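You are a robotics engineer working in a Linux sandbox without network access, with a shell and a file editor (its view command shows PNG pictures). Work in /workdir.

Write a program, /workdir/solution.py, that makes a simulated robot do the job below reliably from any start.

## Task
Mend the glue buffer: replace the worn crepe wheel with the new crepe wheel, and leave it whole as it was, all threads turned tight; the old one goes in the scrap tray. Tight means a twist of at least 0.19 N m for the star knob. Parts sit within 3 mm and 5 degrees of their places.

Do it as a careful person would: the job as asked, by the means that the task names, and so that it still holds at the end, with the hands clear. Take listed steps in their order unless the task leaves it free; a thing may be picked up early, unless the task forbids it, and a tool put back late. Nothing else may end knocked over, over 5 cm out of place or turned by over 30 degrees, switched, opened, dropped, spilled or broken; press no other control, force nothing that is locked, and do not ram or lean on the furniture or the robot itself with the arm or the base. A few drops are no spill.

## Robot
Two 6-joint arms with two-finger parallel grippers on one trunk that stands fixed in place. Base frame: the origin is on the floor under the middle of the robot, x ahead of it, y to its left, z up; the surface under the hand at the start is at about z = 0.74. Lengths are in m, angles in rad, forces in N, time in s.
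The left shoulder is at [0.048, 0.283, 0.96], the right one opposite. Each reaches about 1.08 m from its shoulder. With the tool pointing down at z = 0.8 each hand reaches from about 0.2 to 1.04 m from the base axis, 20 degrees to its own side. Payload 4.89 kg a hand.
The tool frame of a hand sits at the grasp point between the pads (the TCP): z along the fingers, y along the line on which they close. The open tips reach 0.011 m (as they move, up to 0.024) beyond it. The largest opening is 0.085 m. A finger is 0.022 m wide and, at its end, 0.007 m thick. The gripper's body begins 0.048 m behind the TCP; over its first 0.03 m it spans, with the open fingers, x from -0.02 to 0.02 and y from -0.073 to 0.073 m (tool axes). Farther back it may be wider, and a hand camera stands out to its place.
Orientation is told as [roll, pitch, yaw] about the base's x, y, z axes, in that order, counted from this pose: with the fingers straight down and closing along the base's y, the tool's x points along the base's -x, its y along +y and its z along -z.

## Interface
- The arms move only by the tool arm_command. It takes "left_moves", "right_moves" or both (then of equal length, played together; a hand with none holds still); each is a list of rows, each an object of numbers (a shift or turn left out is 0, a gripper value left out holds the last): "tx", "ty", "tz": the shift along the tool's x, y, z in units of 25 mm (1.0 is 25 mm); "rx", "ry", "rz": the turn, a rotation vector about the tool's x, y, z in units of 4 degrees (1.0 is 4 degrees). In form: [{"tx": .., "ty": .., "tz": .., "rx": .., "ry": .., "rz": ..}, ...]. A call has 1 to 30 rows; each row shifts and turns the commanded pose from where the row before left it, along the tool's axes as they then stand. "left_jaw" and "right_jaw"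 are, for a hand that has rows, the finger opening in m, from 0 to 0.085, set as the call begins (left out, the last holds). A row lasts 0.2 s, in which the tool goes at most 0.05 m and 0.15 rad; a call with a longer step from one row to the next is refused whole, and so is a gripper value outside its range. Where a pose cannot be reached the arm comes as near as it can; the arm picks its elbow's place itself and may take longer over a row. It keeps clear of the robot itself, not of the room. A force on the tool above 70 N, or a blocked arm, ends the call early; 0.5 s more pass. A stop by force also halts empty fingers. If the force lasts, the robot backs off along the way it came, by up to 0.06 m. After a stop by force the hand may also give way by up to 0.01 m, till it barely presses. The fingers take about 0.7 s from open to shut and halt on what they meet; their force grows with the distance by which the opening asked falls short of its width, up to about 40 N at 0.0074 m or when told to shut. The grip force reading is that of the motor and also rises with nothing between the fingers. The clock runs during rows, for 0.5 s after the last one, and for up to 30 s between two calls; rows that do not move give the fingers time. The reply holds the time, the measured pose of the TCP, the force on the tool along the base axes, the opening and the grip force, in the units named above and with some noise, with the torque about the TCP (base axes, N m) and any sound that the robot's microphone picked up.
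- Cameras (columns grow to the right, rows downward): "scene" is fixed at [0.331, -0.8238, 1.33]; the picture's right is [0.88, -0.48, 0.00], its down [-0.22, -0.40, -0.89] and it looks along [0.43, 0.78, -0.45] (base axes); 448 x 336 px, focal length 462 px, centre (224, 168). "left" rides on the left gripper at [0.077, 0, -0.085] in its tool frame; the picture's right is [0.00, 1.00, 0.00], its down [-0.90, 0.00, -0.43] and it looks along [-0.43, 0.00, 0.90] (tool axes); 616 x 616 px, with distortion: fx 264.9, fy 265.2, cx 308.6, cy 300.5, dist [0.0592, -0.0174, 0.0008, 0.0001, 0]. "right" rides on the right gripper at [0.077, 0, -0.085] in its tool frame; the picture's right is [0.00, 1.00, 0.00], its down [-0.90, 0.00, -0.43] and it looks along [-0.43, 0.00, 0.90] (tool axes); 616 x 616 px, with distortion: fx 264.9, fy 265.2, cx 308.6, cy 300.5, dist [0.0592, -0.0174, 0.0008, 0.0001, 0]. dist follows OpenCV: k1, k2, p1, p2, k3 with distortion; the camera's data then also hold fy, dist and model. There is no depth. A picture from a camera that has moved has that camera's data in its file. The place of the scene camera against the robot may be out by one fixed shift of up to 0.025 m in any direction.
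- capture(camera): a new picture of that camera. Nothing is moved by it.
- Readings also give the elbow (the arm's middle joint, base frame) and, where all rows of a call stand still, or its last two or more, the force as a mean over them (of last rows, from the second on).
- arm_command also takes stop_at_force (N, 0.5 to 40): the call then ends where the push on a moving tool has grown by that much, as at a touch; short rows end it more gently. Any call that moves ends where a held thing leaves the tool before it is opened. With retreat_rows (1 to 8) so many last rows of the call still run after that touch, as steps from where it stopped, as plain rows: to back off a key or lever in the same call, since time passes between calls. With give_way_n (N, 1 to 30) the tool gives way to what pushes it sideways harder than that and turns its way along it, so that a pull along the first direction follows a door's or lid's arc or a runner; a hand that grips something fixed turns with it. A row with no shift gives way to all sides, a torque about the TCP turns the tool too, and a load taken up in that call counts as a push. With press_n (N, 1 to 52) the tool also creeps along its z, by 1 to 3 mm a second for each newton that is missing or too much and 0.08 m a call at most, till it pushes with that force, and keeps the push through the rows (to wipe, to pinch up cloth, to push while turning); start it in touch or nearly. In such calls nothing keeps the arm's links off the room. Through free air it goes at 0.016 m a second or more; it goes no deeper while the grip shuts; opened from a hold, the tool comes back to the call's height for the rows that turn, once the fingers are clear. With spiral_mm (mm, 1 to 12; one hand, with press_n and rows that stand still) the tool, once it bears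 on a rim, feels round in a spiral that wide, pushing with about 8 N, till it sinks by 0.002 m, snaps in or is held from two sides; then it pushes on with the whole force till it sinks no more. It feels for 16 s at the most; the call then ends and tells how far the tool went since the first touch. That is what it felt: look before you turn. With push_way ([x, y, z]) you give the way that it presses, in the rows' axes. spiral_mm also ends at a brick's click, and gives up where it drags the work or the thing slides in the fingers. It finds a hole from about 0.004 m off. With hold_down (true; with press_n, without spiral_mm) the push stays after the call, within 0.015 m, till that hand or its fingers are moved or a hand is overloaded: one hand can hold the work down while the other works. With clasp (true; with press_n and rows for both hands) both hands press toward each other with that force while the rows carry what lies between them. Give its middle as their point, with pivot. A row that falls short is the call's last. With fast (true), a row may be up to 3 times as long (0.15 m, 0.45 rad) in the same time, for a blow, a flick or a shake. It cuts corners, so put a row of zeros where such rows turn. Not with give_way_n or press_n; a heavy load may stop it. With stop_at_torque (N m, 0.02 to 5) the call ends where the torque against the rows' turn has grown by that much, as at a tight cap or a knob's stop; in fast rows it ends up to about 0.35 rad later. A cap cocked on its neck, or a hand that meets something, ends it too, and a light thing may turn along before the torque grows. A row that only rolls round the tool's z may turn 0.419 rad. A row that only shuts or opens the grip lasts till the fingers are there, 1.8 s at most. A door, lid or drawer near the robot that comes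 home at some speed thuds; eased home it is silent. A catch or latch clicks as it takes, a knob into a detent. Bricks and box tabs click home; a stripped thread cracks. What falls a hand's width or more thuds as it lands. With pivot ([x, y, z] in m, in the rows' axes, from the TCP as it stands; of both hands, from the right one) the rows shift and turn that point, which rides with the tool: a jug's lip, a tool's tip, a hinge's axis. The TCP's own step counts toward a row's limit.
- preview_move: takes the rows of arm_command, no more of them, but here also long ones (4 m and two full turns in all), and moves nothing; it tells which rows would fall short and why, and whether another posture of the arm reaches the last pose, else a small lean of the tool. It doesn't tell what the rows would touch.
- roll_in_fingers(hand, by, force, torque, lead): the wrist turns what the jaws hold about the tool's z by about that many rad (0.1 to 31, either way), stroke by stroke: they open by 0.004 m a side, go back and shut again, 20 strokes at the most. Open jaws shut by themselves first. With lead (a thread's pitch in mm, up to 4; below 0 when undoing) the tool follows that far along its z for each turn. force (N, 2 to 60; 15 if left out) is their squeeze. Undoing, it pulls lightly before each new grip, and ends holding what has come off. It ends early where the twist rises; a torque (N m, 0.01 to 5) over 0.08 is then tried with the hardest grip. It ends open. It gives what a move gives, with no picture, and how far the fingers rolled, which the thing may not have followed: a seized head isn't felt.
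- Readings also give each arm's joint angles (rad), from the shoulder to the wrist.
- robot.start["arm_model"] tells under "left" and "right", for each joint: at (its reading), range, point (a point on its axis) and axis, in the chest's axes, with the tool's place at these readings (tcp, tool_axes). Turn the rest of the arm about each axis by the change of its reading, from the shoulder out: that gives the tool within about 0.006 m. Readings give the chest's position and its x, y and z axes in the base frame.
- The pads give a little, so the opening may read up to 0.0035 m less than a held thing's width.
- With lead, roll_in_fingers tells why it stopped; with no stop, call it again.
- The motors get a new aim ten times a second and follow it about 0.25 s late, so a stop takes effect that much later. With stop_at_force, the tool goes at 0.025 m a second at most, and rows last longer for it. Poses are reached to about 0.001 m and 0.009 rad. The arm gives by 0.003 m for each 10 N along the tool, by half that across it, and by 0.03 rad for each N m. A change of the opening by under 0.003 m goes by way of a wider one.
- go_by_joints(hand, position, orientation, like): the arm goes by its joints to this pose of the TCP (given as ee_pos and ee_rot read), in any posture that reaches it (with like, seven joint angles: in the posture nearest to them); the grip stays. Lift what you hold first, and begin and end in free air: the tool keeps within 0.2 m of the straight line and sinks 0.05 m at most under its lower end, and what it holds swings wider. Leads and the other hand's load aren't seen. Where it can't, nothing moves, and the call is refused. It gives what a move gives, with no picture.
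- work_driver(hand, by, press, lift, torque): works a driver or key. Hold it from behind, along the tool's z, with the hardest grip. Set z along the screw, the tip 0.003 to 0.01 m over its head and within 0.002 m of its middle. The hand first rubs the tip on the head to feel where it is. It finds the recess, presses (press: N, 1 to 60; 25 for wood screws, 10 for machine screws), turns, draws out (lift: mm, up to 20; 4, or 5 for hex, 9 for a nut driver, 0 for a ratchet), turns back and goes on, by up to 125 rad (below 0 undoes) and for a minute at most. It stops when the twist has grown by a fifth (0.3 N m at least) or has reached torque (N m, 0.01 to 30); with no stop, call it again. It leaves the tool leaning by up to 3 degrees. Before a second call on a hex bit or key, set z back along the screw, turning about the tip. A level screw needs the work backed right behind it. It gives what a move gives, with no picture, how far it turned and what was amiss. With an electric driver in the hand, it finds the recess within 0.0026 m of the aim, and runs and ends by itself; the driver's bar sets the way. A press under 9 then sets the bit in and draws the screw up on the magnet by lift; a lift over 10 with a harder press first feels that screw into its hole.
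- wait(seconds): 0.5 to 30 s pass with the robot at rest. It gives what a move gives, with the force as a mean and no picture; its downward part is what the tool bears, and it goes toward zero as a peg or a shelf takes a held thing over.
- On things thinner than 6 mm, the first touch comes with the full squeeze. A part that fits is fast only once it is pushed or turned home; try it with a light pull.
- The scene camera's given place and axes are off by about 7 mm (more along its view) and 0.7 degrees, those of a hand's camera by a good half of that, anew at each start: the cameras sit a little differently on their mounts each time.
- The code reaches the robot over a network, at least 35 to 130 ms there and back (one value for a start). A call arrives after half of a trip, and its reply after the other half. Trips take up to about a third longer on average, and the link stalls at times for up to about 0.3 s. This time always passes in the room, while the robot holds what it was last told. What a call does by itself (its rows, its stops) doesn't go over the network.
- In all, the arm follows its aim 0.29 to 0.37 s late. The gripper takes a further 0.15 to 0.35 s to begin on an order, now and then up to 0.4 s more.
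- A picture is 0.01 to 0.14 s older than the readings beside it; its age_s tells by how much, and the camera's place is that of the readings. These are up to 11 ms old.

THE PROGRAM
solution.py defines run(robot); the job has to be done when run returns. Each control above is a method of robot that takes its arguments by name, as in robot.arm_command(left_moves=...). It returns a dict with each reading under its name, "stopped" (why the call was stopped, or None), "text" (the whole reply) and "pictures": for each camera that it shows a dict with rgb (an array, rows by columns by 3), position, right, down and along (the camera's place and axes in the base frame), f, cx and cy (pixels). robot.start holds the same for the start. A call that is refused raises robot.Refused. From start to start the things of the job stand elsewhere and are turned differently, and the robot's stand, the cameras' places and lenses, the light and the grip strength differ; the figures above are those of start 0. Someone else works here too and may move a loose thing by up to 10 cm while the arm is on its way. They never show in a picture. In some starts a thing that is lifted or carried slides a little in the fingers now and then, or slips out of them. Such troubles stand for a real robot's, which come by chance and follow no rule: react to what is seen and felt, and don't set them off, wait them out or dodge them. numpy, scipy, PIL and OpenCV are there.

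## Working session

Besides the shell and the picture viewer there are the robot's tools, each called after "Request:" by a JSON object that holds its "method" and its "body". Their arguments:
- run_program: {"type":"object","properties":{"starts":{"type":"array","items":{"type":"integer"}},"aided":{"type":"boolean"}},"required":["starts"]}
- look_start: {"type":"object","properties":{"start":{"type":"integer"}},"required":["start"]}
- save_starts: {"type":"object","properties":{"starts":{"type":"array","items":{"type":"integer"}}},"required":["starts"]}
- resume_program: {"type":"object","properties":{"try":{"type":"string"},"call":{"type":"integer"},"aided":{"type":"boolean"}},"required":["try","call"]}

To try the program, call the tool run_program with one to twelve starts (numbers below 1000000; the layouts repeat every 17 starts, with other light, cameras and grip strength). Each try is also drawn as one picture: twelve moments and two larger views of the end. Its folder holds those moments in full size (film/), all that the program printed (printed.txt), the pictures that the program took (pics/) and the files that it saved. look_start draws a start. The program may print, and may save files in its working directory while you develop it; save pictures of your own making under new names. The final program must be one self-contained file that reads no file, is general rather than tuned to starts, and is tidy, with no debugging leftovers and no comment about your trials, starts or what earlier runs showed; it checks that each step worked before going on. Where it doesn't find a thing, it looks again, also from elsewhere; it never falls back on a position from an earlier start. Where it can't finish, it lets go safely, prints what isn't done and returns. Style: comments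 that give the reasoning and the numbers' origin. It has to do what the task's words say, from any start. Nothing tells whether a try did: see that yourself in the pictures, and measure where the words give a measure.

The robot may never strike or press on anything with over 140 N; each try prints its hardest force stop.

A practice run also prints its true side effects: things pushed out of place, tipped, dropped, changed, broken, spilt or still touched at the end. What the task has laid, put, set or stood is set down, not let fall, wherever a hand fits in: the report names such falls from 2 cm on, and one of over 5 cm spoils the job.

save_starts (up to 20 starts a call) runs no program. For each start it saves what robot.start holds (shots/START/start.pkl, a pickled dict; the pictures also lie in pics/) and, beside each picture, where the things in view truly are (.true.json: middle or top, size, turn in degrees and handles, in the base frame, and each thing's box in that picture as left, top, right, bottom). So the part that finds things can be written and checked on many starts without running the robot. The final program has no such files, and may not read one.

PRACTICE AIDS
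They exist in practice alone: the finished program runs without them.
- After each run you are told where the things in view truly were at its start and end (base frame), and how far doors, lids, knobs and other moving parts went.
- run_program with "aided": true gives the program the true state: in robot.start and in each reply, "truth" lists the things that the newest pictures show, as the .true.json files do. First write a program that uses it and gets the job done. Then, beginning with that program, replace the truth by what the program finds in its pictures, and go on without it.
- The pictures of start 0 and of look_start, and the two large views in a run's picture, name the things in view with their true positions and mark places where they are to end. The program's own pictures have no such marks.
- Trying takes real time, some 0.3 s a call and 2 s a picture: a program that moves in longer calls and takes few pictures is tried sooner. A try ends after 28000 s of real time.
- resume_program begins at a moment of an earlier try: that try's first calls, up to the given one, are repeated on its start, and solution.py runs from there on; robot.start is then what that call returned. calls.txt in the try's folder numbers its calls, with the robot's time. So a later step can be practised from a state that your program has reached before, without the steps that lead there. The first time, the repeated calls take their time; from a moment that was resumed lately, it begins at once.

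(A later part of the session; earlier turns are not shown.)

View /workdir/start0/pics/000_scene.png

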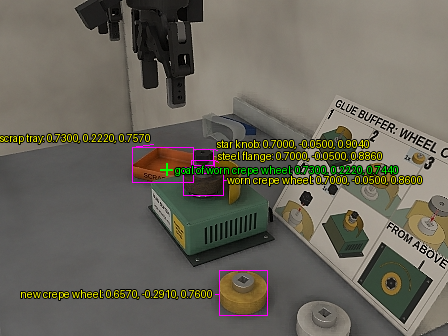

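```bash
cd /workdir && grep -v candidate runs/011_*6/log.txt | sed 's/| scrap[^|]*//g; s/| leaflet[^|]*//; s/| felt[^|]*//' | sed 's/capture .*/capture/' | cut -c1-330 | sed -n 76,215p
```

```text
  #74 t149.2 r n1  [0.749 -0.004 0.960] e [ 0.8 -1.9 -1.2] [0.012 0.004 2.995] F [-0.2  0.3 -1.6] T -0.010 w 37.500  
  #75 t153.5 r n18  [0.561 0.051 0.962] e [0.9 0.4 0. ] [-0.007 0.000 0.557] F [ 0.3  0.3 -1. ] T -0.020 w 37.500  
  #76 t155.6 r n7  [0.560 0.051 0.815] e [-0.1  0.8 -0.2] [-0.007 0.000 0.558] F [ 0.18  0.25 -0.66] T -0.020 w 37.500  
  #77 capture
in hand star knob [2.5642 0.2621 0.2123] [ 0.5321 -1.0485 17.9078] [0.870]
  #78 t156.8 r n2  [0.564 0.052 0.782] e [ 0.4  0.6 -0.7] [0.012 0.012 0.560] F [-0.3 -0.1 -0.3] T 0.020 w 37.500  
  #79 t159.0 r n10 {'stop_at_force': 3} [0.564 0.051 0.770] e [ 0.6 -1.   7.6] [0.012 0.012 0.560] F [-0.1  0.3 -0.1] T -0.030 w 37.500 stopped in row 8 (right hand): the force on the tool changed by as much as was asked; the commanded pose now lies on the row's line, as far along as the tool got {'stopped in row 8 (right hand)'
set down star knob True [ 0.6376 -1.0029 -0.4441]
  #80 t160.5 r n1 {'right_jaw': 0.0535} [0.564 0.050 0.770] e [-0.1 -0.9  0.1] [0.012 0.012 0.560] F [ 0.15  0.06 -0.06] T 0.000 w 53.400  
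  #81 t161.7 r n2  [0.564 0.051 0.811] e [0.  0.2 0.3] [0.012 0.011 0.560] F [-0.2  0.1 -0.2] T 0.010 w 53.400  
  #82 t163.4 r n5  [0.562 0.050 0.954] e [-1.5 -0.6 -0.4] [0.012 0.011 0.560] F [ 0.   0.6 -1.2] T 0.000 w 53.400  
  #83 t165.5 r n7 {'right_jaw': 0.085} [0.539 -0.001 1.071] e [ 0.4 -0.9  1.3] [-0.003 0.000 0.000] F [-0.4  -0.53  0.56] T 0.010 w 85.300  
  #84 capture
free spot [0.4385 0.0555 0.7397] 0.091
  #85 t168.8 r n12 {'right_jaw': 0.085} [0.787 0.012 0.948] e [ 1.7 -2.  -1.4] [-0.002 0.000 0.377] F [ 0.49 -0.17  0.02] T 0.010 w 85.300  
  #86 capture
on spindle flange [-0.1967 -0.0865  0.    ] 0.868 [1.000]
  #87 t169.9 r n1  [0.787 0.013 0.955] e [0.1 0.9 0. ] [-0.002 0.000 0.375] F [-1.   0.2 -0.6] T 0.000 w 85.300  
  #88 t171.0 r n2 {'right_jaw': 0.068} [0.748 0.001 0.956] e [-0.2  1.2  0.9] [-0.001 -0.002 0.384] F [-0.6 -0.4 -0.4] T -0.030 w 68.500  
  #89 t172.5 r n4 {'right_jaw': 0.068} [0.746 0.001 0.920] e [-2.1  1.3  0.7] [-0.001 0.000 0.384] F [-0.23  0.12 -0.32] T 0.010 w 68.500  
  #90 t174.2 r n5 {'stop_at_force': 8} [0.748 -0.000 0.904] e [-0.5  0.4  1. ] [-0.002 0.002 0.384] F [ 0.  -0.4  0.4] T -0.020 w 68.500  
  #91 t176.5 r n1 {'right_jaw': 0} [0.748 -0.000 0.904] e [-0.4  0.3  0.9] [-0.002 0.000 0.384] F [ 0.04 -0.89  1.42] T 0.010 w 44.400  
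  #92 t178.6 r n7 {'stop_at_force': 15} [0.747 0.000 0.939] e [-0.6  0.4  0.1] [-0.002 0.002 0.384] F [ 0.2  1.  -1.6] T 0.020 w 44.400  
  #93 t179.5 r n1  [0.748 0.000 0.954] e [ 0.7  0.1 -1.7] [-0.002 0.002 0.384] F [ 0.   0.4 -1.8] T 0.020 w 44.400  
  #94 t182.4 r n11  [0.439 0.055 0.958] e [ 0.7 -0.   2.1] [0.002 -0.003 0.672] F [ 0.2  0.  -1.4] T -0.030 w 44.400  
  #95 t184.5 r n7  [0.438 0.057 0.811] e [-0.1  1.4  1.4] [0.002 -0.003 0.672] F [ 0.51  0.35 -2.23] T 0.010 w 44.400  
  #96 capture
in hand flange [-0.255   0.7761  0.569 ] [ 0.0963 -0.0325 -0.0114] [0.878]
  #97 t185.7 r n2  [0.437 0.055 0.777] e [-1.2  0.1  0.1] [0.000 -0.003 0.681] F [ 0.2 -0.5 -1.1] T 0.010 w 44.400  
  #98 t188.1 r n11 {'stop_at_force': 3} [0.438 0.054 0.764] e [-0.8 -0.6  7.4] [0.000 -0.001 0.681] F [-0.3  1.1 -0.9] T 0.000 w 44.400 stopped in row 9 (right hand): the force on the tool changed by as much as was asked; the commanded pose now lies on the row's line, as far along as the tool got {'stopped in row 9 (right hand)'
set down flange True [-0.7307 -0.5925 -0.5695]
  #99 t189.5 r n1 {'right_jaw': 0.0604} [0.438 0.054 0.765] e [-0.1 -0.1  0.1] [0.000 -0.001 0.681] F [-0.14 -0.02  0.14] T -0.030 w 60.700  
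  #100 t190.6 r n2  [0.438 0.054 0.804] e [0.3 0.6 0. ] [0.000 -0.003 0.681] F [-0.5  0.6  0.2] T 0.000 w 60.700  
  #101 t192.4 r n6  [0.438 0.055 0.951] e [-0.1  0.5 -3.6] [0.000 -0.001 0.681] F [ 0.   0.5 -0.2] T -0.020 w 60.700  
  #102 t194.9 r n9 {'right_jaw': 0.085} [0.539 0.160 1.069] e [ 0.8  0.4 -0.4] [-0.005 0.000 -0.005] F [0.26 0.08 0.52] T -0.030 w 84.900  
  #103 capture
free spot [0.5365 0.1675 0.7397] 0.090
  #104 t198.5 r n13 {'right_jaw': 0.085} [0.783 0.012 0.950] e [-2.8 -2.   0.6] [-0.002 0.002 0.379] F [ 0.39 -0.06 -0.27] T 0.010 w 84.900  
  #105 capture
on spindle worn wheel [-0.2527 -0.0771  0.    ] 0.822 [0.958]
  #106 t199.8 r n2 {'right_jaw': 0.057999999999999996} [0.750 -0.000 0.955] e [1.7 0.3 0. ] [-0.002 0.000 0.379] F [ 0.5 -0.1 -0.5] T 0.000 w 58.200  
  #107 t201.4 r n4 {'right_jaw': 0.057999999999999996} [0.750 0.001 0.907] e [ 1.3  1.7 -0.8] [-0.002 0.002 0.379] F [ 0.12  0.12 -0.62] T -0.050 w 58.200  
  #108 t203.1 r n5 {'stop_at_force': 8} [0.750 -0.000 0.891] e [1.2 0.5 0.1] [-0.002 0.002 0.379] F [0.9 0.2 0.1] T 0.050 w 58.200  
  #109 t205.2 r n1 {'right_jaw': 0} [0.750 -0.000 0.891] e [0.8 0.3 0.2] [-0.002 0.002 0.379] F [ 0.15 -0.17  0.01] T -0.010 w 37.700  
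  #110 t208.9 r n15 {'stop_at_force': 15} [0.749 0.000 0.965] e [-0.5  0.4 -0.4] [-0.002 0.002 0.379] F [-0.4  1.  -1.9] T -0.010 w 37.700  
  #111 t209.8 r n1  [0.749 -0.001 0.981] e [ 0.2 -0.7 -0.7] [-0.002 0.002 0.379] F [-0.1  0.3 -1.7] T 0.020 w 37.700  
  #112 t212.5 r n10  [0.536 0.167 0.987] e [-1.6 -1.7  4.5] [0.007 0.002 0.716] F [ 0.4  0.5 -1.3] T 0.010 w 37.700  
  #113 t214.8 r n8  [0.538 0.171 0.833] e [ 0.7  2.3 -2.9] [0.005 0.002 0.717] F [ 0.    0.27 -1.88] T -0.020 w 37.700  
  #114 capture
in hand worn wheel [-0.3288  0.6509  0.0857] [ 0.0337 -0.4109  0.709 ] [0.974]
  #115 t216.1 r n2  [0.540 0.169 0.802] e [ 1.8  0.7 -0.7] [-0.002 0.007 0.718] F [ 0.   0.3 -1.6] T -0.030 w 37.700  
  #116 t218.2 r n10 {'stop_at_force': 3} [0.539 0.168 0.791] e [ 0.7 -0.   8.1] [-0.002 0.005 0.716] F [ 0.2  0.3 -1.6] T 0.020 w 37.700 stopped in row 8 (right hand): the force on the tool changed by as much as was asked; the commanded pose now lies on the row's line, as far along as the tool got {'stopped in row 8 (right hand)
set down worn wheel True [0.8509 0.0735 0.1158]
  #117 t219.7 r n1 {'right_jaw': 0.0537} [0.539 0.168 0.791] e [ 0.  -0.1 -0.4] [-0.002 0.005 0.716] F [ 0.06 -0.14 -0.22] T 0.010 w 54.100  
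  #118 t220.8 r n2  [0.538 0.168 0.831] e [-1.  -0.4 -0.2] [-0.002 0.005 0.714] F [-0.4 -0.6  0.3] T 0.020 w 54.100  
  #119 t222.6 r n5  [0.540 0.168 0.956] e [ 2.2 -0.2  1.1] [-0.002 0.005 0.716] F [ 0.2 -0.7 -0.5] T -0.020 w 54.100  
  #120 t225.7 r n12 {'right_jaw': 0.085} [0.793 0.017 0.949] e [-2.  -1.5 -0.9] [0.003 0.007 0.382] F [ 0.18 -0.32  0.22] T -0.020 w 85.100  
  #121 capture
  #122 t226.7 r n1  [0.793 0.017 0.954] e [-0.1 -0.  -0.5] [0.003 0.007 0.382] F [0.  0.5 0.5] T -0.030 w 85.100  
  #123 t228.2 r n4 {'right_jaw': 0.085} [0.747 0.000 0.950] e [-1.1  0.9 -0.2] [0.000 -0.002 0.382] F [-0.18 -0.13 -0.48] T -0.010 w 85.100  
  #124 capture
shaft [-0.1058 -0.905   0.    ] 2.505 [0.871 0.492]
  #125 t229.3 r n1  [0.748 0.001 0.954] e [-0.4  0.7 -1.2] [0.000 -0.002 0.382] F [-0.4  0.7  0.2] T -0.030 w 85.100  
  #126 t232.0 r n10 {'right_jaw': 0.085} [0.642 -0.119 1.130] e [1.7 0.5 0.5] [-0.005 -0.101 0.000] F [-0.56 -0.54  0.61] T 0.000 w 85.100  
  #127 capture
  #128 t235.2 r n8 {'right_jaw': 0.085} [0.499 -0.081 0.954] e [-2.2  1.  -0.6] [-0.005 0.002 0.410] F [-0.2 -0.4  0.3] T 0.000 w 85.100  
  #129 t237.4 r n7 {'right_jaw': 0.085} [0.502 -0.080 0.819] e [ 0.5  1.4 -0.8] [-0.003 0.002 0.408] F [ 0.42 -0.19 -0.42] T 0.000 w 85.100  
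  #130 capture
    locate new wheel [[[ 0.5018 -0.081   0.7397] [0.995]]]
  #131 t239.0 r n3 {'right_jaw': 0.057999999999999996} [0.502 -0.081 0.807] e [ 0.5  0.1 -0.2] [0.004 -0.002 0.409] F [ 0.21  0.02 -0.17] T -0.030 w 58.200  
  #132 t240.7 r n5 {'stop_at_force': 8} [0.503 -0.081 0.791] e [ 0.8 -0.3 -0. ] [0.004 -0.002 0.409] F [-0.2 -0.2 -0.1] T -0.010 w 58.200  
  #133 t242.6 r n1 {'right_jaw': 0} [0.502 -0.081 0.791] e [ 0.2 -0.1  0.1] [0.004 -0.002 0.409] F [-0.28 -0.42  0.03] T -0.030 w 37.400  
  #134 t243.5 r n1  [0.502 -0.083 0.810] e [-0.2 -1.5 -0.5] [0.004 0.000 0.409] F [-0.4 -0.3 -0.2] T 0.020 w 37.400  
  #135 t245.4 r n6  [0.499 -0.081 0.983] e [-2.7  1.3  1.4] [0.004 0.000 0.409] F [ 0.9  0.1 -1.7] T -0.010 w 37.400  
  #136 t247.9 r n9  [0.752 -0.000 0.982] e [ 3.1  0.3 -0.2] [0.002 0.005 0.974] F [ 0.4 -0.2 -0.5] T -0.020 w 37.400  
  #137 t249.2 r n3  [0.749 -0.002 0.972] e [-0.3 -1.1 -0.1] [0.002 0.005 0.972] F [ 0.02 -0.12 -1.63] T 0.020 w 37.400  
  #138 capture
in hand new wheel [-0.6583  0.8101  0.1172] [ 0.018  -0.5099  0.4054] [0.940]
  #139 t250.3 r n1  [0.750 -0.001 0.965] e [ 0.6 -0.2 -0.2] [0.002 0.005 0.981] F [-0.1  0.  -1.1] T -0.030 w 37.400  
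  #140 t253.2 r n11 {'stop_at_force': 5} [0.748 -0.001 0.935] e [-1.3  0.2  0.9] [0.002 0.005 0.981] F [ 0.2  0.2 -1.1] T 0.000 w 37.400  
  #141 t254.1 r n1 {'stop_at_force': 5} [0.748 -0.001 0.932] e [-1.6  0.3 -0.3] [0.002 0.005 0.981] F [-0.8  0.3 -0.5] T -0.030 w 37.400  
  #142 t255.7 r n15 {'stop_at_force': 5} [0.749 -0.001 0.925] e [-0.5 -0.3 37.4] [0.002 0.003 0.981] F [ 1.5  1.6 -1.9] T -0.020 w 37.400 stopped in row 5 (right hand): the force on the tool changed by as much as was asked; the commanded pose now lies on the row's line, as far along as the tool got {'stopped in row 5 (right hand
lowered new wheel 34.384
  #143 t278.0 r n5 {'press_n': 10, 'spiral_mm': 3} [0.750 -0.001 0.891] e [  1.6   0.4 -34.2] [0.021 0.023 0.972] F [0.23 0.54 4.6 ] T -0.050 w 37.400  {'the right tool went since the first touch': [0.0015, 0.0007, 0.0003]}
spiral new wheel 0.219 -0.595]
right_elbow: [0.3591, -0.2928, 1.2333]
right joints allow a turn about the tool's z of: [3.665, -2.443]
the right tool went since the first touch: [0.0015, 0.0007, 0.0003]
chest position: [-0.0005, -0.0002, 0.9598]
chest axes: [[1.0, 0.0, 0.0007], [0.0, 1.0, 0.0001], [-0.0007, -0.0001, 1.0]]
  #144 t280.1 r n1 {'right_jaw': 0.0534} [0.750 -0.001 0.891] e [-0.2  0.1  0. ] [0.021 0.023 0.972] F [-0.04 -0.04 -0.03] T 0.010 w 53.700  
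  #145 t282.3 r n7 {'right_jaw': 0.085} [0.753 0.001 0.947] e [ 4.1  1.9 -2.8] [0.008 -0.007 0.382] F [-0.06 -0.21  0.05] T -0.040 w 85.100  
  #146 capture
seated new wheel [ 0.      0.     -0.7516] [0.932]
  #147 t283.4 r n1  [0.752 0.000 0.953] e [ 1.6 -0.6 -1.3] [0.008 -0.007 0.382] F [ 0.3 -0.2 -0.1] T 0.000 w 85.100  
  #148 t286.7 r n13 {'right_jaw': 0.085} [0.440 0.054 0.969] e [ 2.6 -0.7 -0.3] [0.002 -0.005 0.680] F [-0.53  0.07  0.36] T 0.020 w 85.100  
  #149 capture
  #150 t290.2 r n8 {'right_jaw': 0.085} [0.437 0.054 0.793] e [-0.4 -0.7  1.4] [0.002 -0.005 0.680] F [ 0.14 -0.03 -0.48] T 0.000 w 85.100  
  #151 capture
    locate flange []
    locate flange [[[0.3647 0.0635 0.7397] [0.998]] [[0.3477 0.0535 0.7397] [0.246]] [[0.3482 0.074  0.7397] [0.116]]]
  #152 t293.3 r n6  [0.435 0.053 0.953] e [-2.5 -1.6 -1.7] [0.002 -0.005 0.680] F [-1.   0.3 -0.6] T 0.010 w 85.100  
  #153 t294.6 r n3 {'right_jaw': 0.085} [0.367 0.063 0.953] e [ 2.8 -0.1 -1.8] [-0.005 -0.002 0.773] F [ 0.6 -0.1 -0.3] T -0.030 w 85.100  
  #154 t296.9 r n8 {'right_jaw': 0.085} [0.364 0.065 0.793] e [-0.9  1.4  1. ] [0.002 0.000 0.773] F [ 0.43  0.36 -0.51] T 0.000 w 85.100  
  #155 capture
    locate flange [[[0.3648 0.0634 0.7397] [0.998]] [[0.3395 0.0752 0.7397] [0.171]] [[0.3398 0.0465 0.7397] [0.197]]]
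  #156 t298.6 r n3 {'right_jaw': 0.068} [0.365 0.064 0.779] e [ 0.3  0.9 -0.7] [0.002 0.000 0.773] F [ 0.27  0.37 -0.24] T -0.050 w 68.700  
  #157 t300.4 r n5 {'stop_at_force': 8} [0.365 0.064 0.763] e [ 0.4  0.9 -0.3] [0.002 0.000 0.773] F [ 0.   0.1 -1. ] T 0.030 w 68.700  
  #158 t302.3 r n1 {'right_jaw': 0} [0.365 0.064 0.763] e [ 0.3  0.5 -0.4] [0.002 0.000 0.773] F [-0.16 -0.23  0.21] T 0.020 w 47.100  
  #159 t303.2 r n1  [0.364 0.065 0.783] e [-0.9  1.1  0.4] [0.002 0.000 0.773] F [-0.2 -0.1 -2. ] T 0.010 w 47.100  
  #160 t305.1 r n6  [0.364 0.064 0.953] e [-0.4 -1.  -0.9] [0.002 0.000 0.773] F [-0.4 -0.2 -0.5] T 0.050 w 47.100  
  #161 t308.6 r n14  [0.749 0.001 0.956] e [-0.4  1.   2.3] [0.000 0.004 0.384] F [-0.2 -0.1 -1.2] T -0.030 w 47.100  
  #162 t309.9 r n3  [0.749 -0.002 0.944] e [-0.3 -1.2  0.1] [0.000 0.004 0.384] F [ 0.18  0.02 -1.66] T 0.030 w 47.100  
  #163 capture
in hand flange [0.1559 0.1849 0.5423] [-0.0627 -0.2344 -0.0171] [0.968]
  #164 t311.0 r n1  [0.750 -0.001 0.938] e [ 0.3 -1.1  1. ] [0.000 0.002 0.384] F [-0.2  0.  -1.8] T 0.000 w 47.100  
  #165 t312.3 r n2 {'stop_at_force': 5} [0.750 -0.000 0.934] e [0.3 0.1 0.2] [0.000 0.004 0.384] F [-0.1 -1.1 -2.2] T -0.010 w 47.100  
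  #166 t313.2 r n1 {'stop_at_force': 5} [0.750 -0.000 0.932] e [ 0.3  0.  -0.6] [0.000 0.004 0.384] F [ 0.3  0.5 -1.4] T 0.000 w 47.100  
  #167 t316.4 r n11 {'stop_at_force': 5} [0.750 0.000 0.903] e [0.8 0.4 2.9] [0.000 0.002 0.384] F [0.1 1.  0. ] T -0.030 w 47.100 stopped in row 11 (right hand): the force on the tool changed by as much as was asked; the commanded pose now lies on the row's line, as far along as the tool got {'stopped in row 11 (right hand)': "
lowered flange -0.140
  #168 t317.7 r n1 {'right_jaw': 0.0631} [0.750 0.000 0.903] e [0. 0. 0.] [0.000 0.002 0.384] F [0.1  0.09 0.12] T -0.020 w 63.800  
  #169 t319.2 r n4 {'right_jaw': 0.085} [0.748 0.000 0.949] e [-0.8  0.8 -1. ] [0.000 0.002 0.374] F [-0.28  0.26  0.35] T 0.030 w 85.200  
  #170 capture
seated flange [0.     0.     0.7774] [0.817]
  #171 t320.3 r n1  [0.748 0.000 0.955] e [-0.4  0.4  0.3] [0.000 0.000 0.374] F [ 0.2  0.6 -0.7] T 0.000 w 85.200  
  #172 t322.8 r n9 {'right_jaw': 0.085} [0.560 0.047 0.969] e [ 0.7 -1.1 -0.3] [0.002 0.000 0.552] F [-0.4   0.39 -0.08] T -0.030 w 85.200  
  #173 capture
  #174 t325.9 r n8 {'right_jaw': 0.085} [0.558 0.047 0.806] e [ 0.2 -0.6  2.8] [0.002 0.004 0.560] F [ 0.14  0.15 -0.59] T -0.010 w 85.200  
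  #175 capture
    locate star knob [[[0.5592 0.0477 0.7397] [0.899]] [[0.5386 0.0374 0.7397] [0.172]] [[0.5802 0.0446 0.7397] [0.192]]]
  #176 t327.5 r n3 {'right_jaw': 0.056999999999999995} [0.559 0.048 0.792] e [0.2 0.6 0.1] [0.002 0.004 0.560] F [ 0.09  0.06 -0.46] T 0.020 w 57.300  
  #177 t329.4 r n6 {'stop_at_force': 8} [0.558 0.048 0.768] e [-1.1  0.4 -1.6] [0.002 0.004 0.560] F [ 0.2 -0.6 -0.5] T -0.020 w 57.300  
  #178 t331.3 r n1 {'right_jaw': 0} [0.559 0.048 0.769] e [ 0.1  0.2 -0.6] [0.000 -0.002 0.560] F [ 0.39 -0.23  1.7 ] T 0.030 w 37.300  
  #179 t332.2 r n1  [0.558 0.048 0.788] e [-0.6  0.1 -0.4] [0.000 0.000 0.560] F [-0.2 -0.3 -0.5] T 0.000 w 37.300  
  #180 t334.1 r n6  [0.557 0.050 0.958] e [-1.5  1.8 -2.1] [0.000 0.000 0.560] F [ 0.  -0.1 -0.6] T -0.010 w 37.300  
  #181 t338.5 r n18  [0.750 -0.002 0.958] e [ 1.2 -1.3 -1.6] [0.002 0.003 2.998] F [ 0.2 -0.5 -1.4] T 0.020 w 37.300  
  #182 t339.8 r n3  [0.749 -0.001 0.950] e [-0.1 -0.1 -0.1] [0.004 -0.003 2.999] F [ 0.08 -0.07 -0.91] T 0.020 w 37.300  
  #183 capture
in hand star knob [-1.8536  0.6529 -0.5617] [0.3105 1.1502 0.4144] [0.989]
  #184 t341.1 r n1  [0.751 0.001 0.942] e [-0.1  0.7  0.3] [0.007 -0.021 2.998] F [-0.4  0.4 -0.5] T 0.000 w 37.300  
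```

```bash
cd /workdir && grep -v candidate runs/011_*6/log.txt | sed 's/| scrap[^|]*//g; s/| leaflet[^|]*//; s/| felt[^|]*//' | sed 's/capture .*/capture/; s/stopped in row.*/STOP/' | cut -c1-230 | sed -n 216,345p; head -c 1500 runs/011_start6/calls.txt
```

```text
  #185 t342.2 r n2 {'stop_at_force': 5} [0.751 -0.000 0.940] e [ 0.2 -0.2  1. ] [0.007 -0.021 2.998] F [ 0.8  0.6 -0.4] T 0.070 w 37.300  
  #186 t343.1 r n1 {'stop_at_force': 5} [0.751 -0.000 0.938] e [ 0.1 -0.1  1. ] [0.007 -0.021 2.998] F [-0.5  0.1 -0.8] T 0.010 w 37.300  
  #187 t344.7 r n5 {'stop_at_force': 5} [0.750 -0.001 0.935] e [-0.9 -0.4  9.6] [0.007 -0.021 2.998] F [-0.1 -1.   0.2] T -0.010 w 37.300 STOP
lowered star knob 6.612
  #188 t349.2 r n5 {'press_n': 10, 'spiral_mm': 3} [0.752 -0.000 0.928] e [ 1.9  0.4 -6.4] [0.007 -0.018 2.999] F [-0.05  0.09  6.83] T 0.020 w 37.300 STOP
spiral star knob 0.205  went since the first touch: [0.0021, 0.0002, -0.0064]
chest position: [-0.0001, 0.0001, 0.9601]
chest axes: [[1.0, 0.0001, 0.0001], [-0.0001, 1.0, 0.0], [-0.0001, 0.0, 1.0]]
STOP
  #189 t354.2 r n21 {'stop_at_torque': 0.12} [0.751 0.001 0.927] e [-1.   1.3  0.4] [-0.014 -0.003 -2.246] F [ 1.6  3.7 -1.9] T 0.040 w 37.300  
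  #190 t355.7 r n3  [0.751 0.001 0.927] e [-0.5  0.6 -3.8] [-0.016 -0.005 -2.246] F [ 2.2   5.77 -7.81] T 0.010 w 37.300  
  #191 t356.6 r n1  [0.751 0.001 0.927] e [-0.3  0.4  1.6] [-0.016 -0.005 -2.246] F [ 0.5  2.4 -1.6] T 0.040 w 37.300  
  #192 t357.9 r n1 {'right_jaw': 0.0533} [0.751 0.000 0.927] e [ 0.2 -1.  -0.1] [-0.010 -0.012 -2.238] F [-0.09  0.97 -0.27] T 0.020 w 54.000  
  #193 t361.4 r n14  [0.752 -0.001 0.926] e [ 1.3 -1.7 -0.8] [0.007 -0.017 3.011] F [ 0.6  0.7 -0.4] T -0.010 w 54.000  
  #194 t362.5 r n1  [0.750 -0.002 0.929] e [ 1.4 -1.8  0.1] [0.007 0.002 3.009] F [-0.5  0.3  0.4] T -0.020 w 54.000  
  #195 t364.4 r n1 {'right_jaw': 0} [0.750 -0.000 0.929] e [0.9 1.3 0.2] [0.004 -0.002 3.011] F [2.77 4.08 0.61] T -0.020 w 38.000  
  #196 t369.3 r n21 {'stop_at_torque': 0.12} [0.750 0.000 0.928] e [ 0.   0.2 -0.1] [0.005 -0.002 -2.236] F [ 3.9  6.6 -0.2] T 0.060 w 38.000  
  #197 t371.0 r n1 {'right_jaw': 0.054} [0.750 0.000 0.928] e [ 0.   0.2 -0. ] [0.005 -0.002 -2.238] F [ 0.1   0.27 -0.14] T -0.020 w 53.900  
  #198 t374.5 r n14  [0.750 -0.002 0.928] e [-0.4 -1.8 -0. ] [0.005 -0.004 3.000] F [ 0.1 -0.5 -0.2] T -0.010 w 53.900  
  #199 t375.6 r n1  [0.749 -0.003 0.927] e [ 0.4 -2.6 -0.7] [0.005 -0.003 2.997] F [-0.6  0.1 -0.3] T 0.000 w 53.900  
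  #200 t377.5 r n1 {'right_jaw': 0} [0.748 0.000 0.928] e [-1.1  1.7  0.6] [-0.002 -0.002 2.998] F [1.29 6.25 0.17] T 0.000 w 36.000  
  #201 t382.4 r n21 {'stop_at_torque': 0.12} [0.749 -0.002 0.927] e [ 1.3 -1.7 -0.1] [0.000 -0.007 -2.239] F [ 5.2  4.6 -0.3] T 0.030 w 35.400  
  #202 t384.1 r n1 {'right_jaw': 0.0514} [0.749 -0.001 0.927] e [ 0.6 -0.7 -0. ] [0.000 -0.007 -2.239] F [ 0.24  0.02 -0.14] T -0.010 w 51.300  
  #203 t387.6 r n14  [0.748 -0.002 0.927] e [ 0.2 -1.7  0.2] [0.007 -0.002 3.000] F [ 0.6 -0.4 -0.3] T -0.010 w 51.300  
  #204 t388.6 r n1  [0.748 -0.003 0.927] e [-0.2 -2.   0.4] [0.007 -0.002 2.996] F [ 0.8 -0.3 -0.4] T 0.030 w 51.300  
  #205 t390.5 r n1 {'right_jaw': 0} [0.749 0.000 0.928] e [0.7 0.7 1.4] [0.000 0.004 2.999] F [2.91 4.31 0.01] T -0.020 w 37.800  
  #206 t395.4 r n21 {'stop_at_torque': 0.12} [0.750 -0.000 0.927] e [ 0.4 -0.6 -0.3] [0.000 0.002 -2.237] F [ 3.8  5.7 -0.7] T 0.060 w 37.800  
  #207 t397.1 r n1 {'right_jaw': 0.0538} [0.750 -0.000 0.927] e [ 0.2 -0.2 -0.1] [0.000 0.000 -2.237] F [0.08 0.22 0.08] T 0.010 w 54.600  
  #208 t400.7 r n14  [0.748 -0.003 0.928] e [-1.1 -2.5  0.8] [0.007 0.002 2.999] F [-0.9  0.5  0.3] T 0.000 w 54.600  
  #209 t401.6 r n1  [0.747 -0.003 0.926] e [-1.2 -2.   0.4] [0.005 0.002 2.995] F [ 0.  -0.6  0.7] T -0.010 w 54.600  
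  #210 t403.8 r n1 {'right_jaw': 0} [0.747 0.000 0.927] e [-0.9  1.5  1.3] [-0.002 0.000 2.999] F [0.9  5.31 0.08] T -0.040 w 37.800  
  #211 t409.9 r n21 {'stop_at_torque': 0.12} [0.751 0.001 0.926] e [ 3.6  0.8 -0.2] [0.002 0.004 -2.239] F [13.4 11.  -0.1] T 0.020 w 35.100  
  #212 t411.6 r n1 {'right_jaw': 0.0511} [0.751 0.001 0.926] e [1.8 0.6 0. ] [0.000 0.004 -2.239] F [-0.09 -0.01 -0.26] T -0.030 w 51.200  
  #213 t415.1 r n14  [0.749 -0.004 0.926] e [-0.4 -4.3  0.5] [0.003 -0.001 2.997] F [ 0.6 -0.1 -0.2] T 0.010 w 51.200  
  #214 t416.0 r n1  [0.748 -0.004 0.926] e [-1.  -3.9  1.8] [0.003 -0.002 2.993] F [0.5 0.1 0.5] T -0.020 w 51.200  
  #215 t417.9 r n1 {'right_jaw': 0} [0.748 0.000 0.927] e [-0.2  2.   1.4] [-0.010 0.000 2.998] F [ 3.95 10.31  0.4 ] T 0.060 w 37.500  
  #216 t422.8 r n21 {'stop_at_torque': 0.12} [0.751 0.001 0.926] e [2.9 1.3 0.5] [0.005 0.012 -2.239] F [15.  15.   1.7] T 0.020 w 35.200  
  #217 t424.6 r n1 {'right_jaw': 0.0512} [0.751 0.001 0.926] e [1.4 0.6 0.3] [0.005 0.012 -2.239] F [ 0.29  0.22 -0.27] T -0.040 w 51.200  
  #218 t428.1 r n14  [0.747 -0.004 0.925] e [-2.5 -5.  -0.8] [0.003 -0.004 3.000] F [-0.4  0.5  0.2] T 0.030 w 51.200  
  #219 t429.0 r n1  [0.746 -0.005 0.923] e [-2.3 -4.3 -1. ] [0.012 -0.004 2.997] F [-0.2  0.   0.4] T 0.020 w 51.200  
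  #220 t430.3 r n1 {'right_jaw': 0} [0.747 0.001 0.924] e [-1.   2.6  0.7] [0.002 -0.002 3.002] F [3.72 9.01 0.52] T 0.040 w 37.500  
  #221 t436.0 r n21 {'stop_at_torque': 0.12} [0.751 0.001 0.923] e [4.1 0.5 0. ] [0.000 0.004 -2.241] F [16.9 17.7  0.2] T 0.020 w 35.400  
  #222 t437.7 r n1 {'right_jaw': 0.0514} [0.751 0.001 0.923] e [2.  0.3 0. ] [0.000 0.004 -2.241] F [ 0.18  0.36 -0.3 ] T 0.030 w 51.400  
  #223 t441.2 r n14  [0.745 -0.005 0.922] e [-3.4 -5.7 -0.9] [0.016 -0.002 2.998] F [-0.4 -0.1  0.1] T 0.040 w 51.400  
  #224 t442.2 r n1  [0.746 -0.006 0.923] e [-2.8 -5.7  0.2] [0.014 -0.003 2.993] F [-0.2  1.2  0.1] T -0.010 w 51.600  
  #225 t444.1 r n1 {'right_jaw': 0} [0.745 0.000 0.925] e [-2.1  2.9  2.3] [-0.003 -0.003 2.996] F [ 2.18 14.54  1.78] T 0.110 w 37.400  
  #226 t445.7 r n21 {'stop_at_torque': 0.12} [0.747 0.003 0.925] e [1.8 3.  1. ] [-0.003 -0.007 2.241] F [ 2.1  3.4 -0.7] T -0.140 w 37.400 STOP
  #227 t447.4 r n1 {'right_jaw': 0.0534} [0.747 0.003 0.925] e [0.  0.1 0. ] [-0.003 -0.007 2.241] F [0.15 0.03 0.01] T 0.030 w 53.700  
  #228 t448.5 r n2  [0.746 0.002 0.925] e [-1.2 -1.   0.4] [-0.007 -0.004 3.003] F [-0.2  0.6 -0.2] T -0.020 w 53.700  
  #229 t449.4 r n1  [0.747 -0.002 0.922] e [-1.5 -1.1  0. ] [0.002 -0.002 3.000] F [0.1 0.4 0. ] T 0.040 w 53.700  
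  #230 t451.5 r n1 {'right_jaw': 0} [0.747 0.000 0.923] e [-0.5  1.3  0.7] [-0.004 0.000 3.000] F [0.95 3.8  0.87] T -0.060 w 37.700  
  #231 t452.7 r n1  [0.747 0.000 0.923] e [-0.1  0.1  0. ] [-0.002 0.000 2.970] F [0.7 4.6 1.4] T 0.180 w 37.700  
  #232 t453.6 r n1  [0.747 0.000 0.923] e [0.  0.2 0. ] [-0.002 0.000 2.941] F [ 0.7  4.9 -0.3] T 0.210 w 37.700  
  #233 t454.5 r n1  [0.747 0.001 0.923] e [0.  0.3 0. ] [-0.002 0.001 2.904] F [2.  6.2 0.9] T 0.240 w 37.700  
  #234 t455.4 r n1  [0.747 0.001 0.923] e [0.  0.4 0. ] [-0.002 0.000 2.873] F [-2.3  4.9  0.4] T 0.230 w 37.700  
  #235 t456.3 r n1  [0.747 0.001 0.922] e [ 0.   0.5 -0.1] [0.000 0.000 2.835] F [3.1 5.9 1.4] T 0.310 w 37.700  
  #236 t457.2 r n1  [0.747 0.001 0.922] e [-0.1  0.6 -0.3] [0.000 0.000 2.798] F [1.2 5.  0.8] T 0.320 w 37.700  
  #237 t458.1 r n1  [0.747 0.001 0.922] e [ 0.   0.8 -0.3] [0.000 0.000 2.763] F [-2.2  4.9  0.1] T 0.390 w 37.700  
  #238 t459.0 r n1  [0.747 0.001 0.922] e [ 0.   0.8 -0.3] [0.000 0.000 2.763] F [-1.65  4.72 -0.08] T 0.270 w 37.700  
  #239 t459.9 r n1  [0.747 0.001 0.922] e [ 0.1  0.8 -0.3] [0.000 -0.004 2.729] F [0.  6.6 0. ] T 0.330 w 37.200  
  #240 t460.8 r n1  [0.747 0.001 0.922] e [-0.4  0.9 -0.4] [-0.009 0.002 2.696] F [-0.6  7.3  1. ] T 0.290 w 37.200  
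  #241 t461.7 r n1  [0.747 0.001 0.922] e [-0.3  1.  -0.4] [-0.009 0.000 2.660] F [-1.9  7.   2. ] T 0.260 w 37.100  
  #242 t462.7 r n1  [0.747 0.001 0.922] e [ 0.1  1.  -0.4] [-0.006 0.002 2.623] F [-1.   7.3  1.3] T 0.260 w 36.300  
  #243 t463.6 r n1  [0.748 0.001 0.922] e [ 0.4  0.9 -0.4] [-0.009 0.000 2.585] F [-1.3  6.9  1.3] T 0.110 w 36.000  
  #244 t464.4 r n1  [0.748 0.001 0.922] e [ 0.9  1.  -0.5] [-0.007 0.002 2.552] F [1.4 7.9 1. ] T 0.070 w 35.600  
  #245 t465.4 r n1  [0.748 0.001 0.922] e [ 0.9  1.2 -0.5] [-0.009 -0.001 2.522] F [0.7 8.3 1.4] T 0.360 w 35.200  
  #246 t466.9 r n1  [0.748 0.001 0.922] e [ 0.8  1.1 -0.5] [-0.011 0.000 2.520] F [0.58 6.77 1.21] T 0.240 w 35.200  
  #247 t467.8 r n1  [0.748 0.001 0.922] e [ 0.9  1.2 -0.5] [-0.011 -0.002 2.487] F [0.1 7.3 0.5] T 0.330 w 35.200  
  #248 t468.7 r n1  [0.748 0.002 0.922] e [ 1.   1.3 -0.5] [-0.009 -0.002 2.454] F [1.  6.4 0.1] T 0.360 w 35.200  
  #249 t469.6 r n1  [0.748 0.002 0.922] e [ 1.   1.3 -0.5] [-0.009 -0.004 2.452] F [0.4  6.97 0.67] T 0.310 w 35.200  
  #250 t470.5 r n1  [0.748 0.002 0.922] e [ 1.   1.3 -0.5] [-0.009 -0.002 2.421] F [4.6 7.9 0.1] T 0.360 w 35.200  
  #251 t471.4 r n1  [0.748 0.002 0.922] e [ 1.   1.3 -0.5] [-0.009 -0.002 2.419] F [4.66 7.69 0.08] T 0.370 w 35.200  
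  #252 t473.4 r n1 {'right_jaw': 0.0512} [0.748 0.002 0.922] e [ 1.   1.5 -0.5] [-0.009 0.000 2.421] F [ 0.07  0.34 -0.14] T 0.040 w 51.200  
  #253 t477.5 r n17 {'right_jaw': 0.085} [0.750 -0.003 0.948] e [ 1.8 -2.1 -1.3] [-0.005 -0.002 0.384] F [-0.05 -0.01  0.14] T -0.010 w 85.500  
  #254 capture
knob 2 [ 0.      0.     -0.0099] [0.786]
  #255 t478.5 r n1  [0.750 -0.003 0.955] e [ 0.9 -0.9  0. ] [-0.006 -0.002 0.386] F [-0.1 -0.7 -0.3] T 0.010 w 85.500  
  #256 t483.4 r n21 {'right_jaw': 0.085} [0.397 -0.418 1.122] e [-2.7  1.7  2.6] [0.004 0.003 -0.005] F [ 0.01 -0.18  0.15] T -0.010 w 85.500  
  #257 t486.7 l n13 {'left_jaw': 0.085} [0.640 0.197 1.130] e [ 0.4 -2.9  0.5] [0.001 -0.103 0.002] F [ 0.56 -0.44  0.2 ] T 0.040 w 85.200  
  #258 capture
  #259 t489.4 l n9 {'left_jaw': 0.085} [0.537 0.171 0.968] e [-0.7  3.8 -2.1] [-0.004 0.004 -0.241] F [-0.19  0.24 -0.39] T 0.000 w 85.200  
  #260 capture
  #261 t492.0 l n6  [0.537 0.164 0.870] e [-0.4  0.2  0. ] [0.000 -0.002 -0.241] F [-0.09  0.13 -0.41] T -0.020 w 85.200  
  #262 t493.4 l n3 {'left_jaw': 0.085} [0.520 0.170 0.869] e [ 1.8  1.3 -0.3] [-0.001 -0.099 -0.243] F [-0.17  0.24  0.37] T 0.020 w 85.200  
  #263 capture
  #264 t495.1 l n4 {'left_jaw': 0.085} [0.506 0.170 0.813] e [-1.7 -0.5 -1.9] [-0.004 -0.351 -0.241] F [0.18 0.04 0.45] T -0.010 w 85.200  
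  #265 capture
  #266 t497.1 l n5 {'left_jaw': 0.085} [0.536 0.163 0.816] e [-1.  -0.2  1.6] [0.000 0.002 -0.242] F [-0.22  0.04 -0.04] T -0.020 w 85.200  
  #267 capture
  #268 t501.1 l n15 {'left_jaw': 0.085} [0.542 0.223 0.819] e [ 0.6 -0.6 -0.3] [0.002 0.002 1.501] F [ 0.21 -0.09 -0.11] T -0.050 w 85.200  
  #269 capture
  #270 t503.5 l n7 {'left_jaw': 0.085} [0.537 0.164 0.815] e [-0.8  0.5  0.3] [0.000 -0.004 2.150] F [-0.05 -0.47  0.18] T 0.010 w 85.200  
  #271 capture
  #272 t510.4 l n30 {'left_jaw': 0.085} [0.512 0.108 0.821] e [-0.2 -0.9  1. ] [0.000 0.000 -1.992] F [ 0.2 -0.4 -0.1] T 0.040 w 85.200  
  #273 t511.5 l n2 {'left_jaw': 0.085} [0.512 0.108 0.821] e [-0.1 -0.5  0.5] [0.000 0.000 -1.990] F [ 0.04 -0.09 -0.08] T 0.010 w 85.200  
  #274 capture
  #275 t513.9 l n7 {'left_jaw': 0.085} [0.537 0.165 0.814] e [-0.8  1.  -1. ] [-0.004 0.002 -2.639] F [ 0.01 -0.07 -0.21] T 0.010 w 85.200  
  #276 capture
  #277 t518.5 l n18  [0.538 0.164 0.842] e [ 0.3 -0.   2.1] [0.003 -0.005 -0.246] F [ 0.8  0.2 -0.3] T 0.020 w 85.200  
calibrated left [ 3.2821 -0.6103  2.4797 -2.4565  0.5715  1.6704] [0.5379 0.1678 0.7401] [0.931 0.914 0.860 0.989 0.927 0.994 0.918]
  #278 t522.3 l n4  [0.539 0.163 0.956] e [ 1.2 -0.4  1.6] [0.000 -0.002 -0.248] F [ 0.   0.1 -0.8] T 0.000 w 85.200  
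  #279 t524.8 l n9 {'left_jaw': 0.085} [0.638 0.201 1.129] e [-2.   0.5 -1.2] [0.004 -0.101 0.002] F [ 0.   -0.12  0.43] T -0.020 w 85.200  
  #280 capture
    tray [0.6496 0.3226] [0.1362 0.1447]
  #281 t527.5 l n9 {'left_jaw': 0.085} [0.538 0.170 0.970] e [0.2 2.1 0.7] [-0.002 -0.005 -0.238] F [-0.06 -0.2  -0.68] T 0.000 w 85.200  
  #282 capture
  #283 t530.6 l n8 {'left_jaw': 0.085} [0.538 0.164 0.820] e [ 0.3 -2.3  0.4] [-0.002 -0.002 -0.237] F [ 0.23  0.02 -0.35] T -0.020 w 85.200  
  #284 capture
    locate worn wheel [[[0.538  0.1678 0.7397] [0.964]]]
  #285 t532.4 l n3 {'left_jaw': 0.057999999999999996} [0.538 0.167 0.808] e [ 0.3 -0.5  0.6] [-0.002 -0.002 -0.237] F [0.22 0.04 0.13] T -0.010 w 58.200  
  #286 t534.1 l n5 {'stop_at_force': 8} [0.539 0.167 0.790] e [ 1.2 -0.4 -0.3] [-0.002 -0.002 -0.237] F [ 0.   0.8 -0.1] T 0.000 w 58.200  
  #287 t536.2 l n1 {'left_jaw': 0} [0.539 0.168 0.790] e [ 0.7 -0.1 -0.7] [0.002 -0.002 -0.237] F [-0.13  0.02  0.18] T -0.020 w 37.400  
  #288 t537.1 l n1  [0.539 0.168 0.812] e [-0.2  0.4  1.7] [0.002 -0.002 -0.237] F [ 0.3  0.5 -1.8] T 0.010 w 37.400  
  #289 t539.0 l n6  [0.540 0.169 0.980] e [ 1.   1.2 -0.8] [0.002 0.000 -0.237] F [-0.5 -1.4 -1.7] T -0.010 w 37.400  
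  #290 t541.3 l n8  [0.708 0.326 0.983] e [-1.5 -0.3  1.7] [0.002 0.003 0.057] F [ 0.7  0.9 -1.2] T 0.040 w 37.400  
  #291 t542.6 l n3  [0.710 0.325 0.962] e [ 0.9 -0.8 -1.7] [0.003 0.003 0.057] F [ 0.2  -0.06 -1.51] T 0.020 w 37.400  
  #292 capture
    tray [0.6516 0.3235] [0.1354 0.1453]
  #293 t543.9 l n1  [0.709 0.326 0.980] e [-0.7 -0.1 -0.9] [0.003 0.005 0.057] F [-0.8  0.7 -2.2] T 0.020 w 37.400  
  #294 t545.0 l n2  [0.654 0.323 0.981] e [ 0.9 -0.1  0.1] [0.001 -0.004 0.059] F [-0.2  0.5 -1.7] T -0.010 w 37.400  
  #295 t547.1 l n7  [0.656 0.323 0.838] e [ 3.  -0.3 -1.2] [0.003 -0.004 0.059] F [ 0.26  0.3  -2.03] T 0.010 w 37.400  
  #296 capture
in hand worn wheel [ 0.6341 -0.2422 -0.7057] [-0.0341 -0.391  -1.2102] [0.974]
  #297 t548.4 l n2  [0.653 0.324 0.805] e [-0.7  0.5  0.3] [0.003 0.004 0.058] F [ 0.7  0.3 -1.3] T 0.010 w 37.400  
  #298 t550.8 l n11 {'stop_at_force': 3} [0.652 0.324 0.794] e [-1.1  0.2  9. ] [0.004 0.005 0.059] F [-0.3  0.5 -1.5] T -0.020 w 37.400 STOP
set down worn wheel True [-1.1322  0.3514  1.0174]
  #299 t552.0 l n1 {'left_jaw': 0.0534} [0.653 0.324 0.794] e [ 0.7 -0.2 -0.2] [0.004 0.005 0.068] F [ 0.14  0.   -0.39] T 0.040 w 53.900  
  #300 t553.2 l n2  [0.652 0.324 0.832] e [-0.2  0.  -2.7] [0.004 0.005 0.068] F [-0.2  1.1 -0.4] T 0.000 w 53.900  
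  #301 t555.1 l n6 {'left_jaw': 0.085} [0.651 0.324 0.943] e [-0.9  0.7 -0.9] [-0.005 0.004 0.068] F [-0.28 -0.42  0.17] T -0.010 w 85.200  
  #302 capture
1 2.3 s arm_command
2 4.8 s arm_command
3 4.9 s capture
4 9.2 s arm_command
5 10.7 s arm_command
6 10.8 s capture
7 12.7 s arm_command
8 12.8 s capture
9 14.9 s arm_command
10 15.0 s capture
11 19.3 s arm_command
12 19.4 s capture
13 22.0 s arm_command
14 22.1 s capture
15 29.2 s arm_command
16 30.3 s arm_command
17 30.4 s capture
18 32.9 s arm_command
19 33.1 s capture
20 37.7 s arm_command
21 42.8 s arm_command
22 42.9 s capture
23 47.0 s arm_command
24 48.3 s arm_command
25 50.2 s arm_command
26 52.3 s arm_command
27 55.9 s arm_command
28 57.2 s arm_command
29 60.7 s arm_command
30 61.6 s arm_command
31 63.7 s arm_command
32 67.2 s arm_command
33 68.9 s arm_command
34 72.4 s arm_command
35 73.3 s arm_command
36 75.2 s arm_command
37 78.8 s arm_command
38 80.5 s arm_command
39 84.0 s arm_command
40 84.9 s arm_command
41 87.0 s arm_command
42 90.5 s arm_command
43 91.8 s arm_command
44 92.7 s arm_command
45 94.5 s arm_command
46 98.0 s arm_command
47 98.9 s arm_command
48 100.2 s arm_command
49 103.7 s arm_command
50 105.0 s arm_command
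51 105.9 s arm_command
52 107.6 s arm_command
53 111.1 s arm_command
54 112.0 s arm_command
55 113.5 s arm_command
56 117.0 s arm_command
57 118.3 s arm_command
58 119.2 s arm_command
59 120.9 s arm_command
60 124.5 s arm_command
61 125.4 s arm_command
62 127.5 s arm_command
63 131.0 s arm_command
64 132.3 s arm_command
65 133.2 s arm_command
66 135.1 s arm_command
67 138.6 s arm_command
68 139.5 s arm_command
69 141.0 s arm_command
70 144.6 
```

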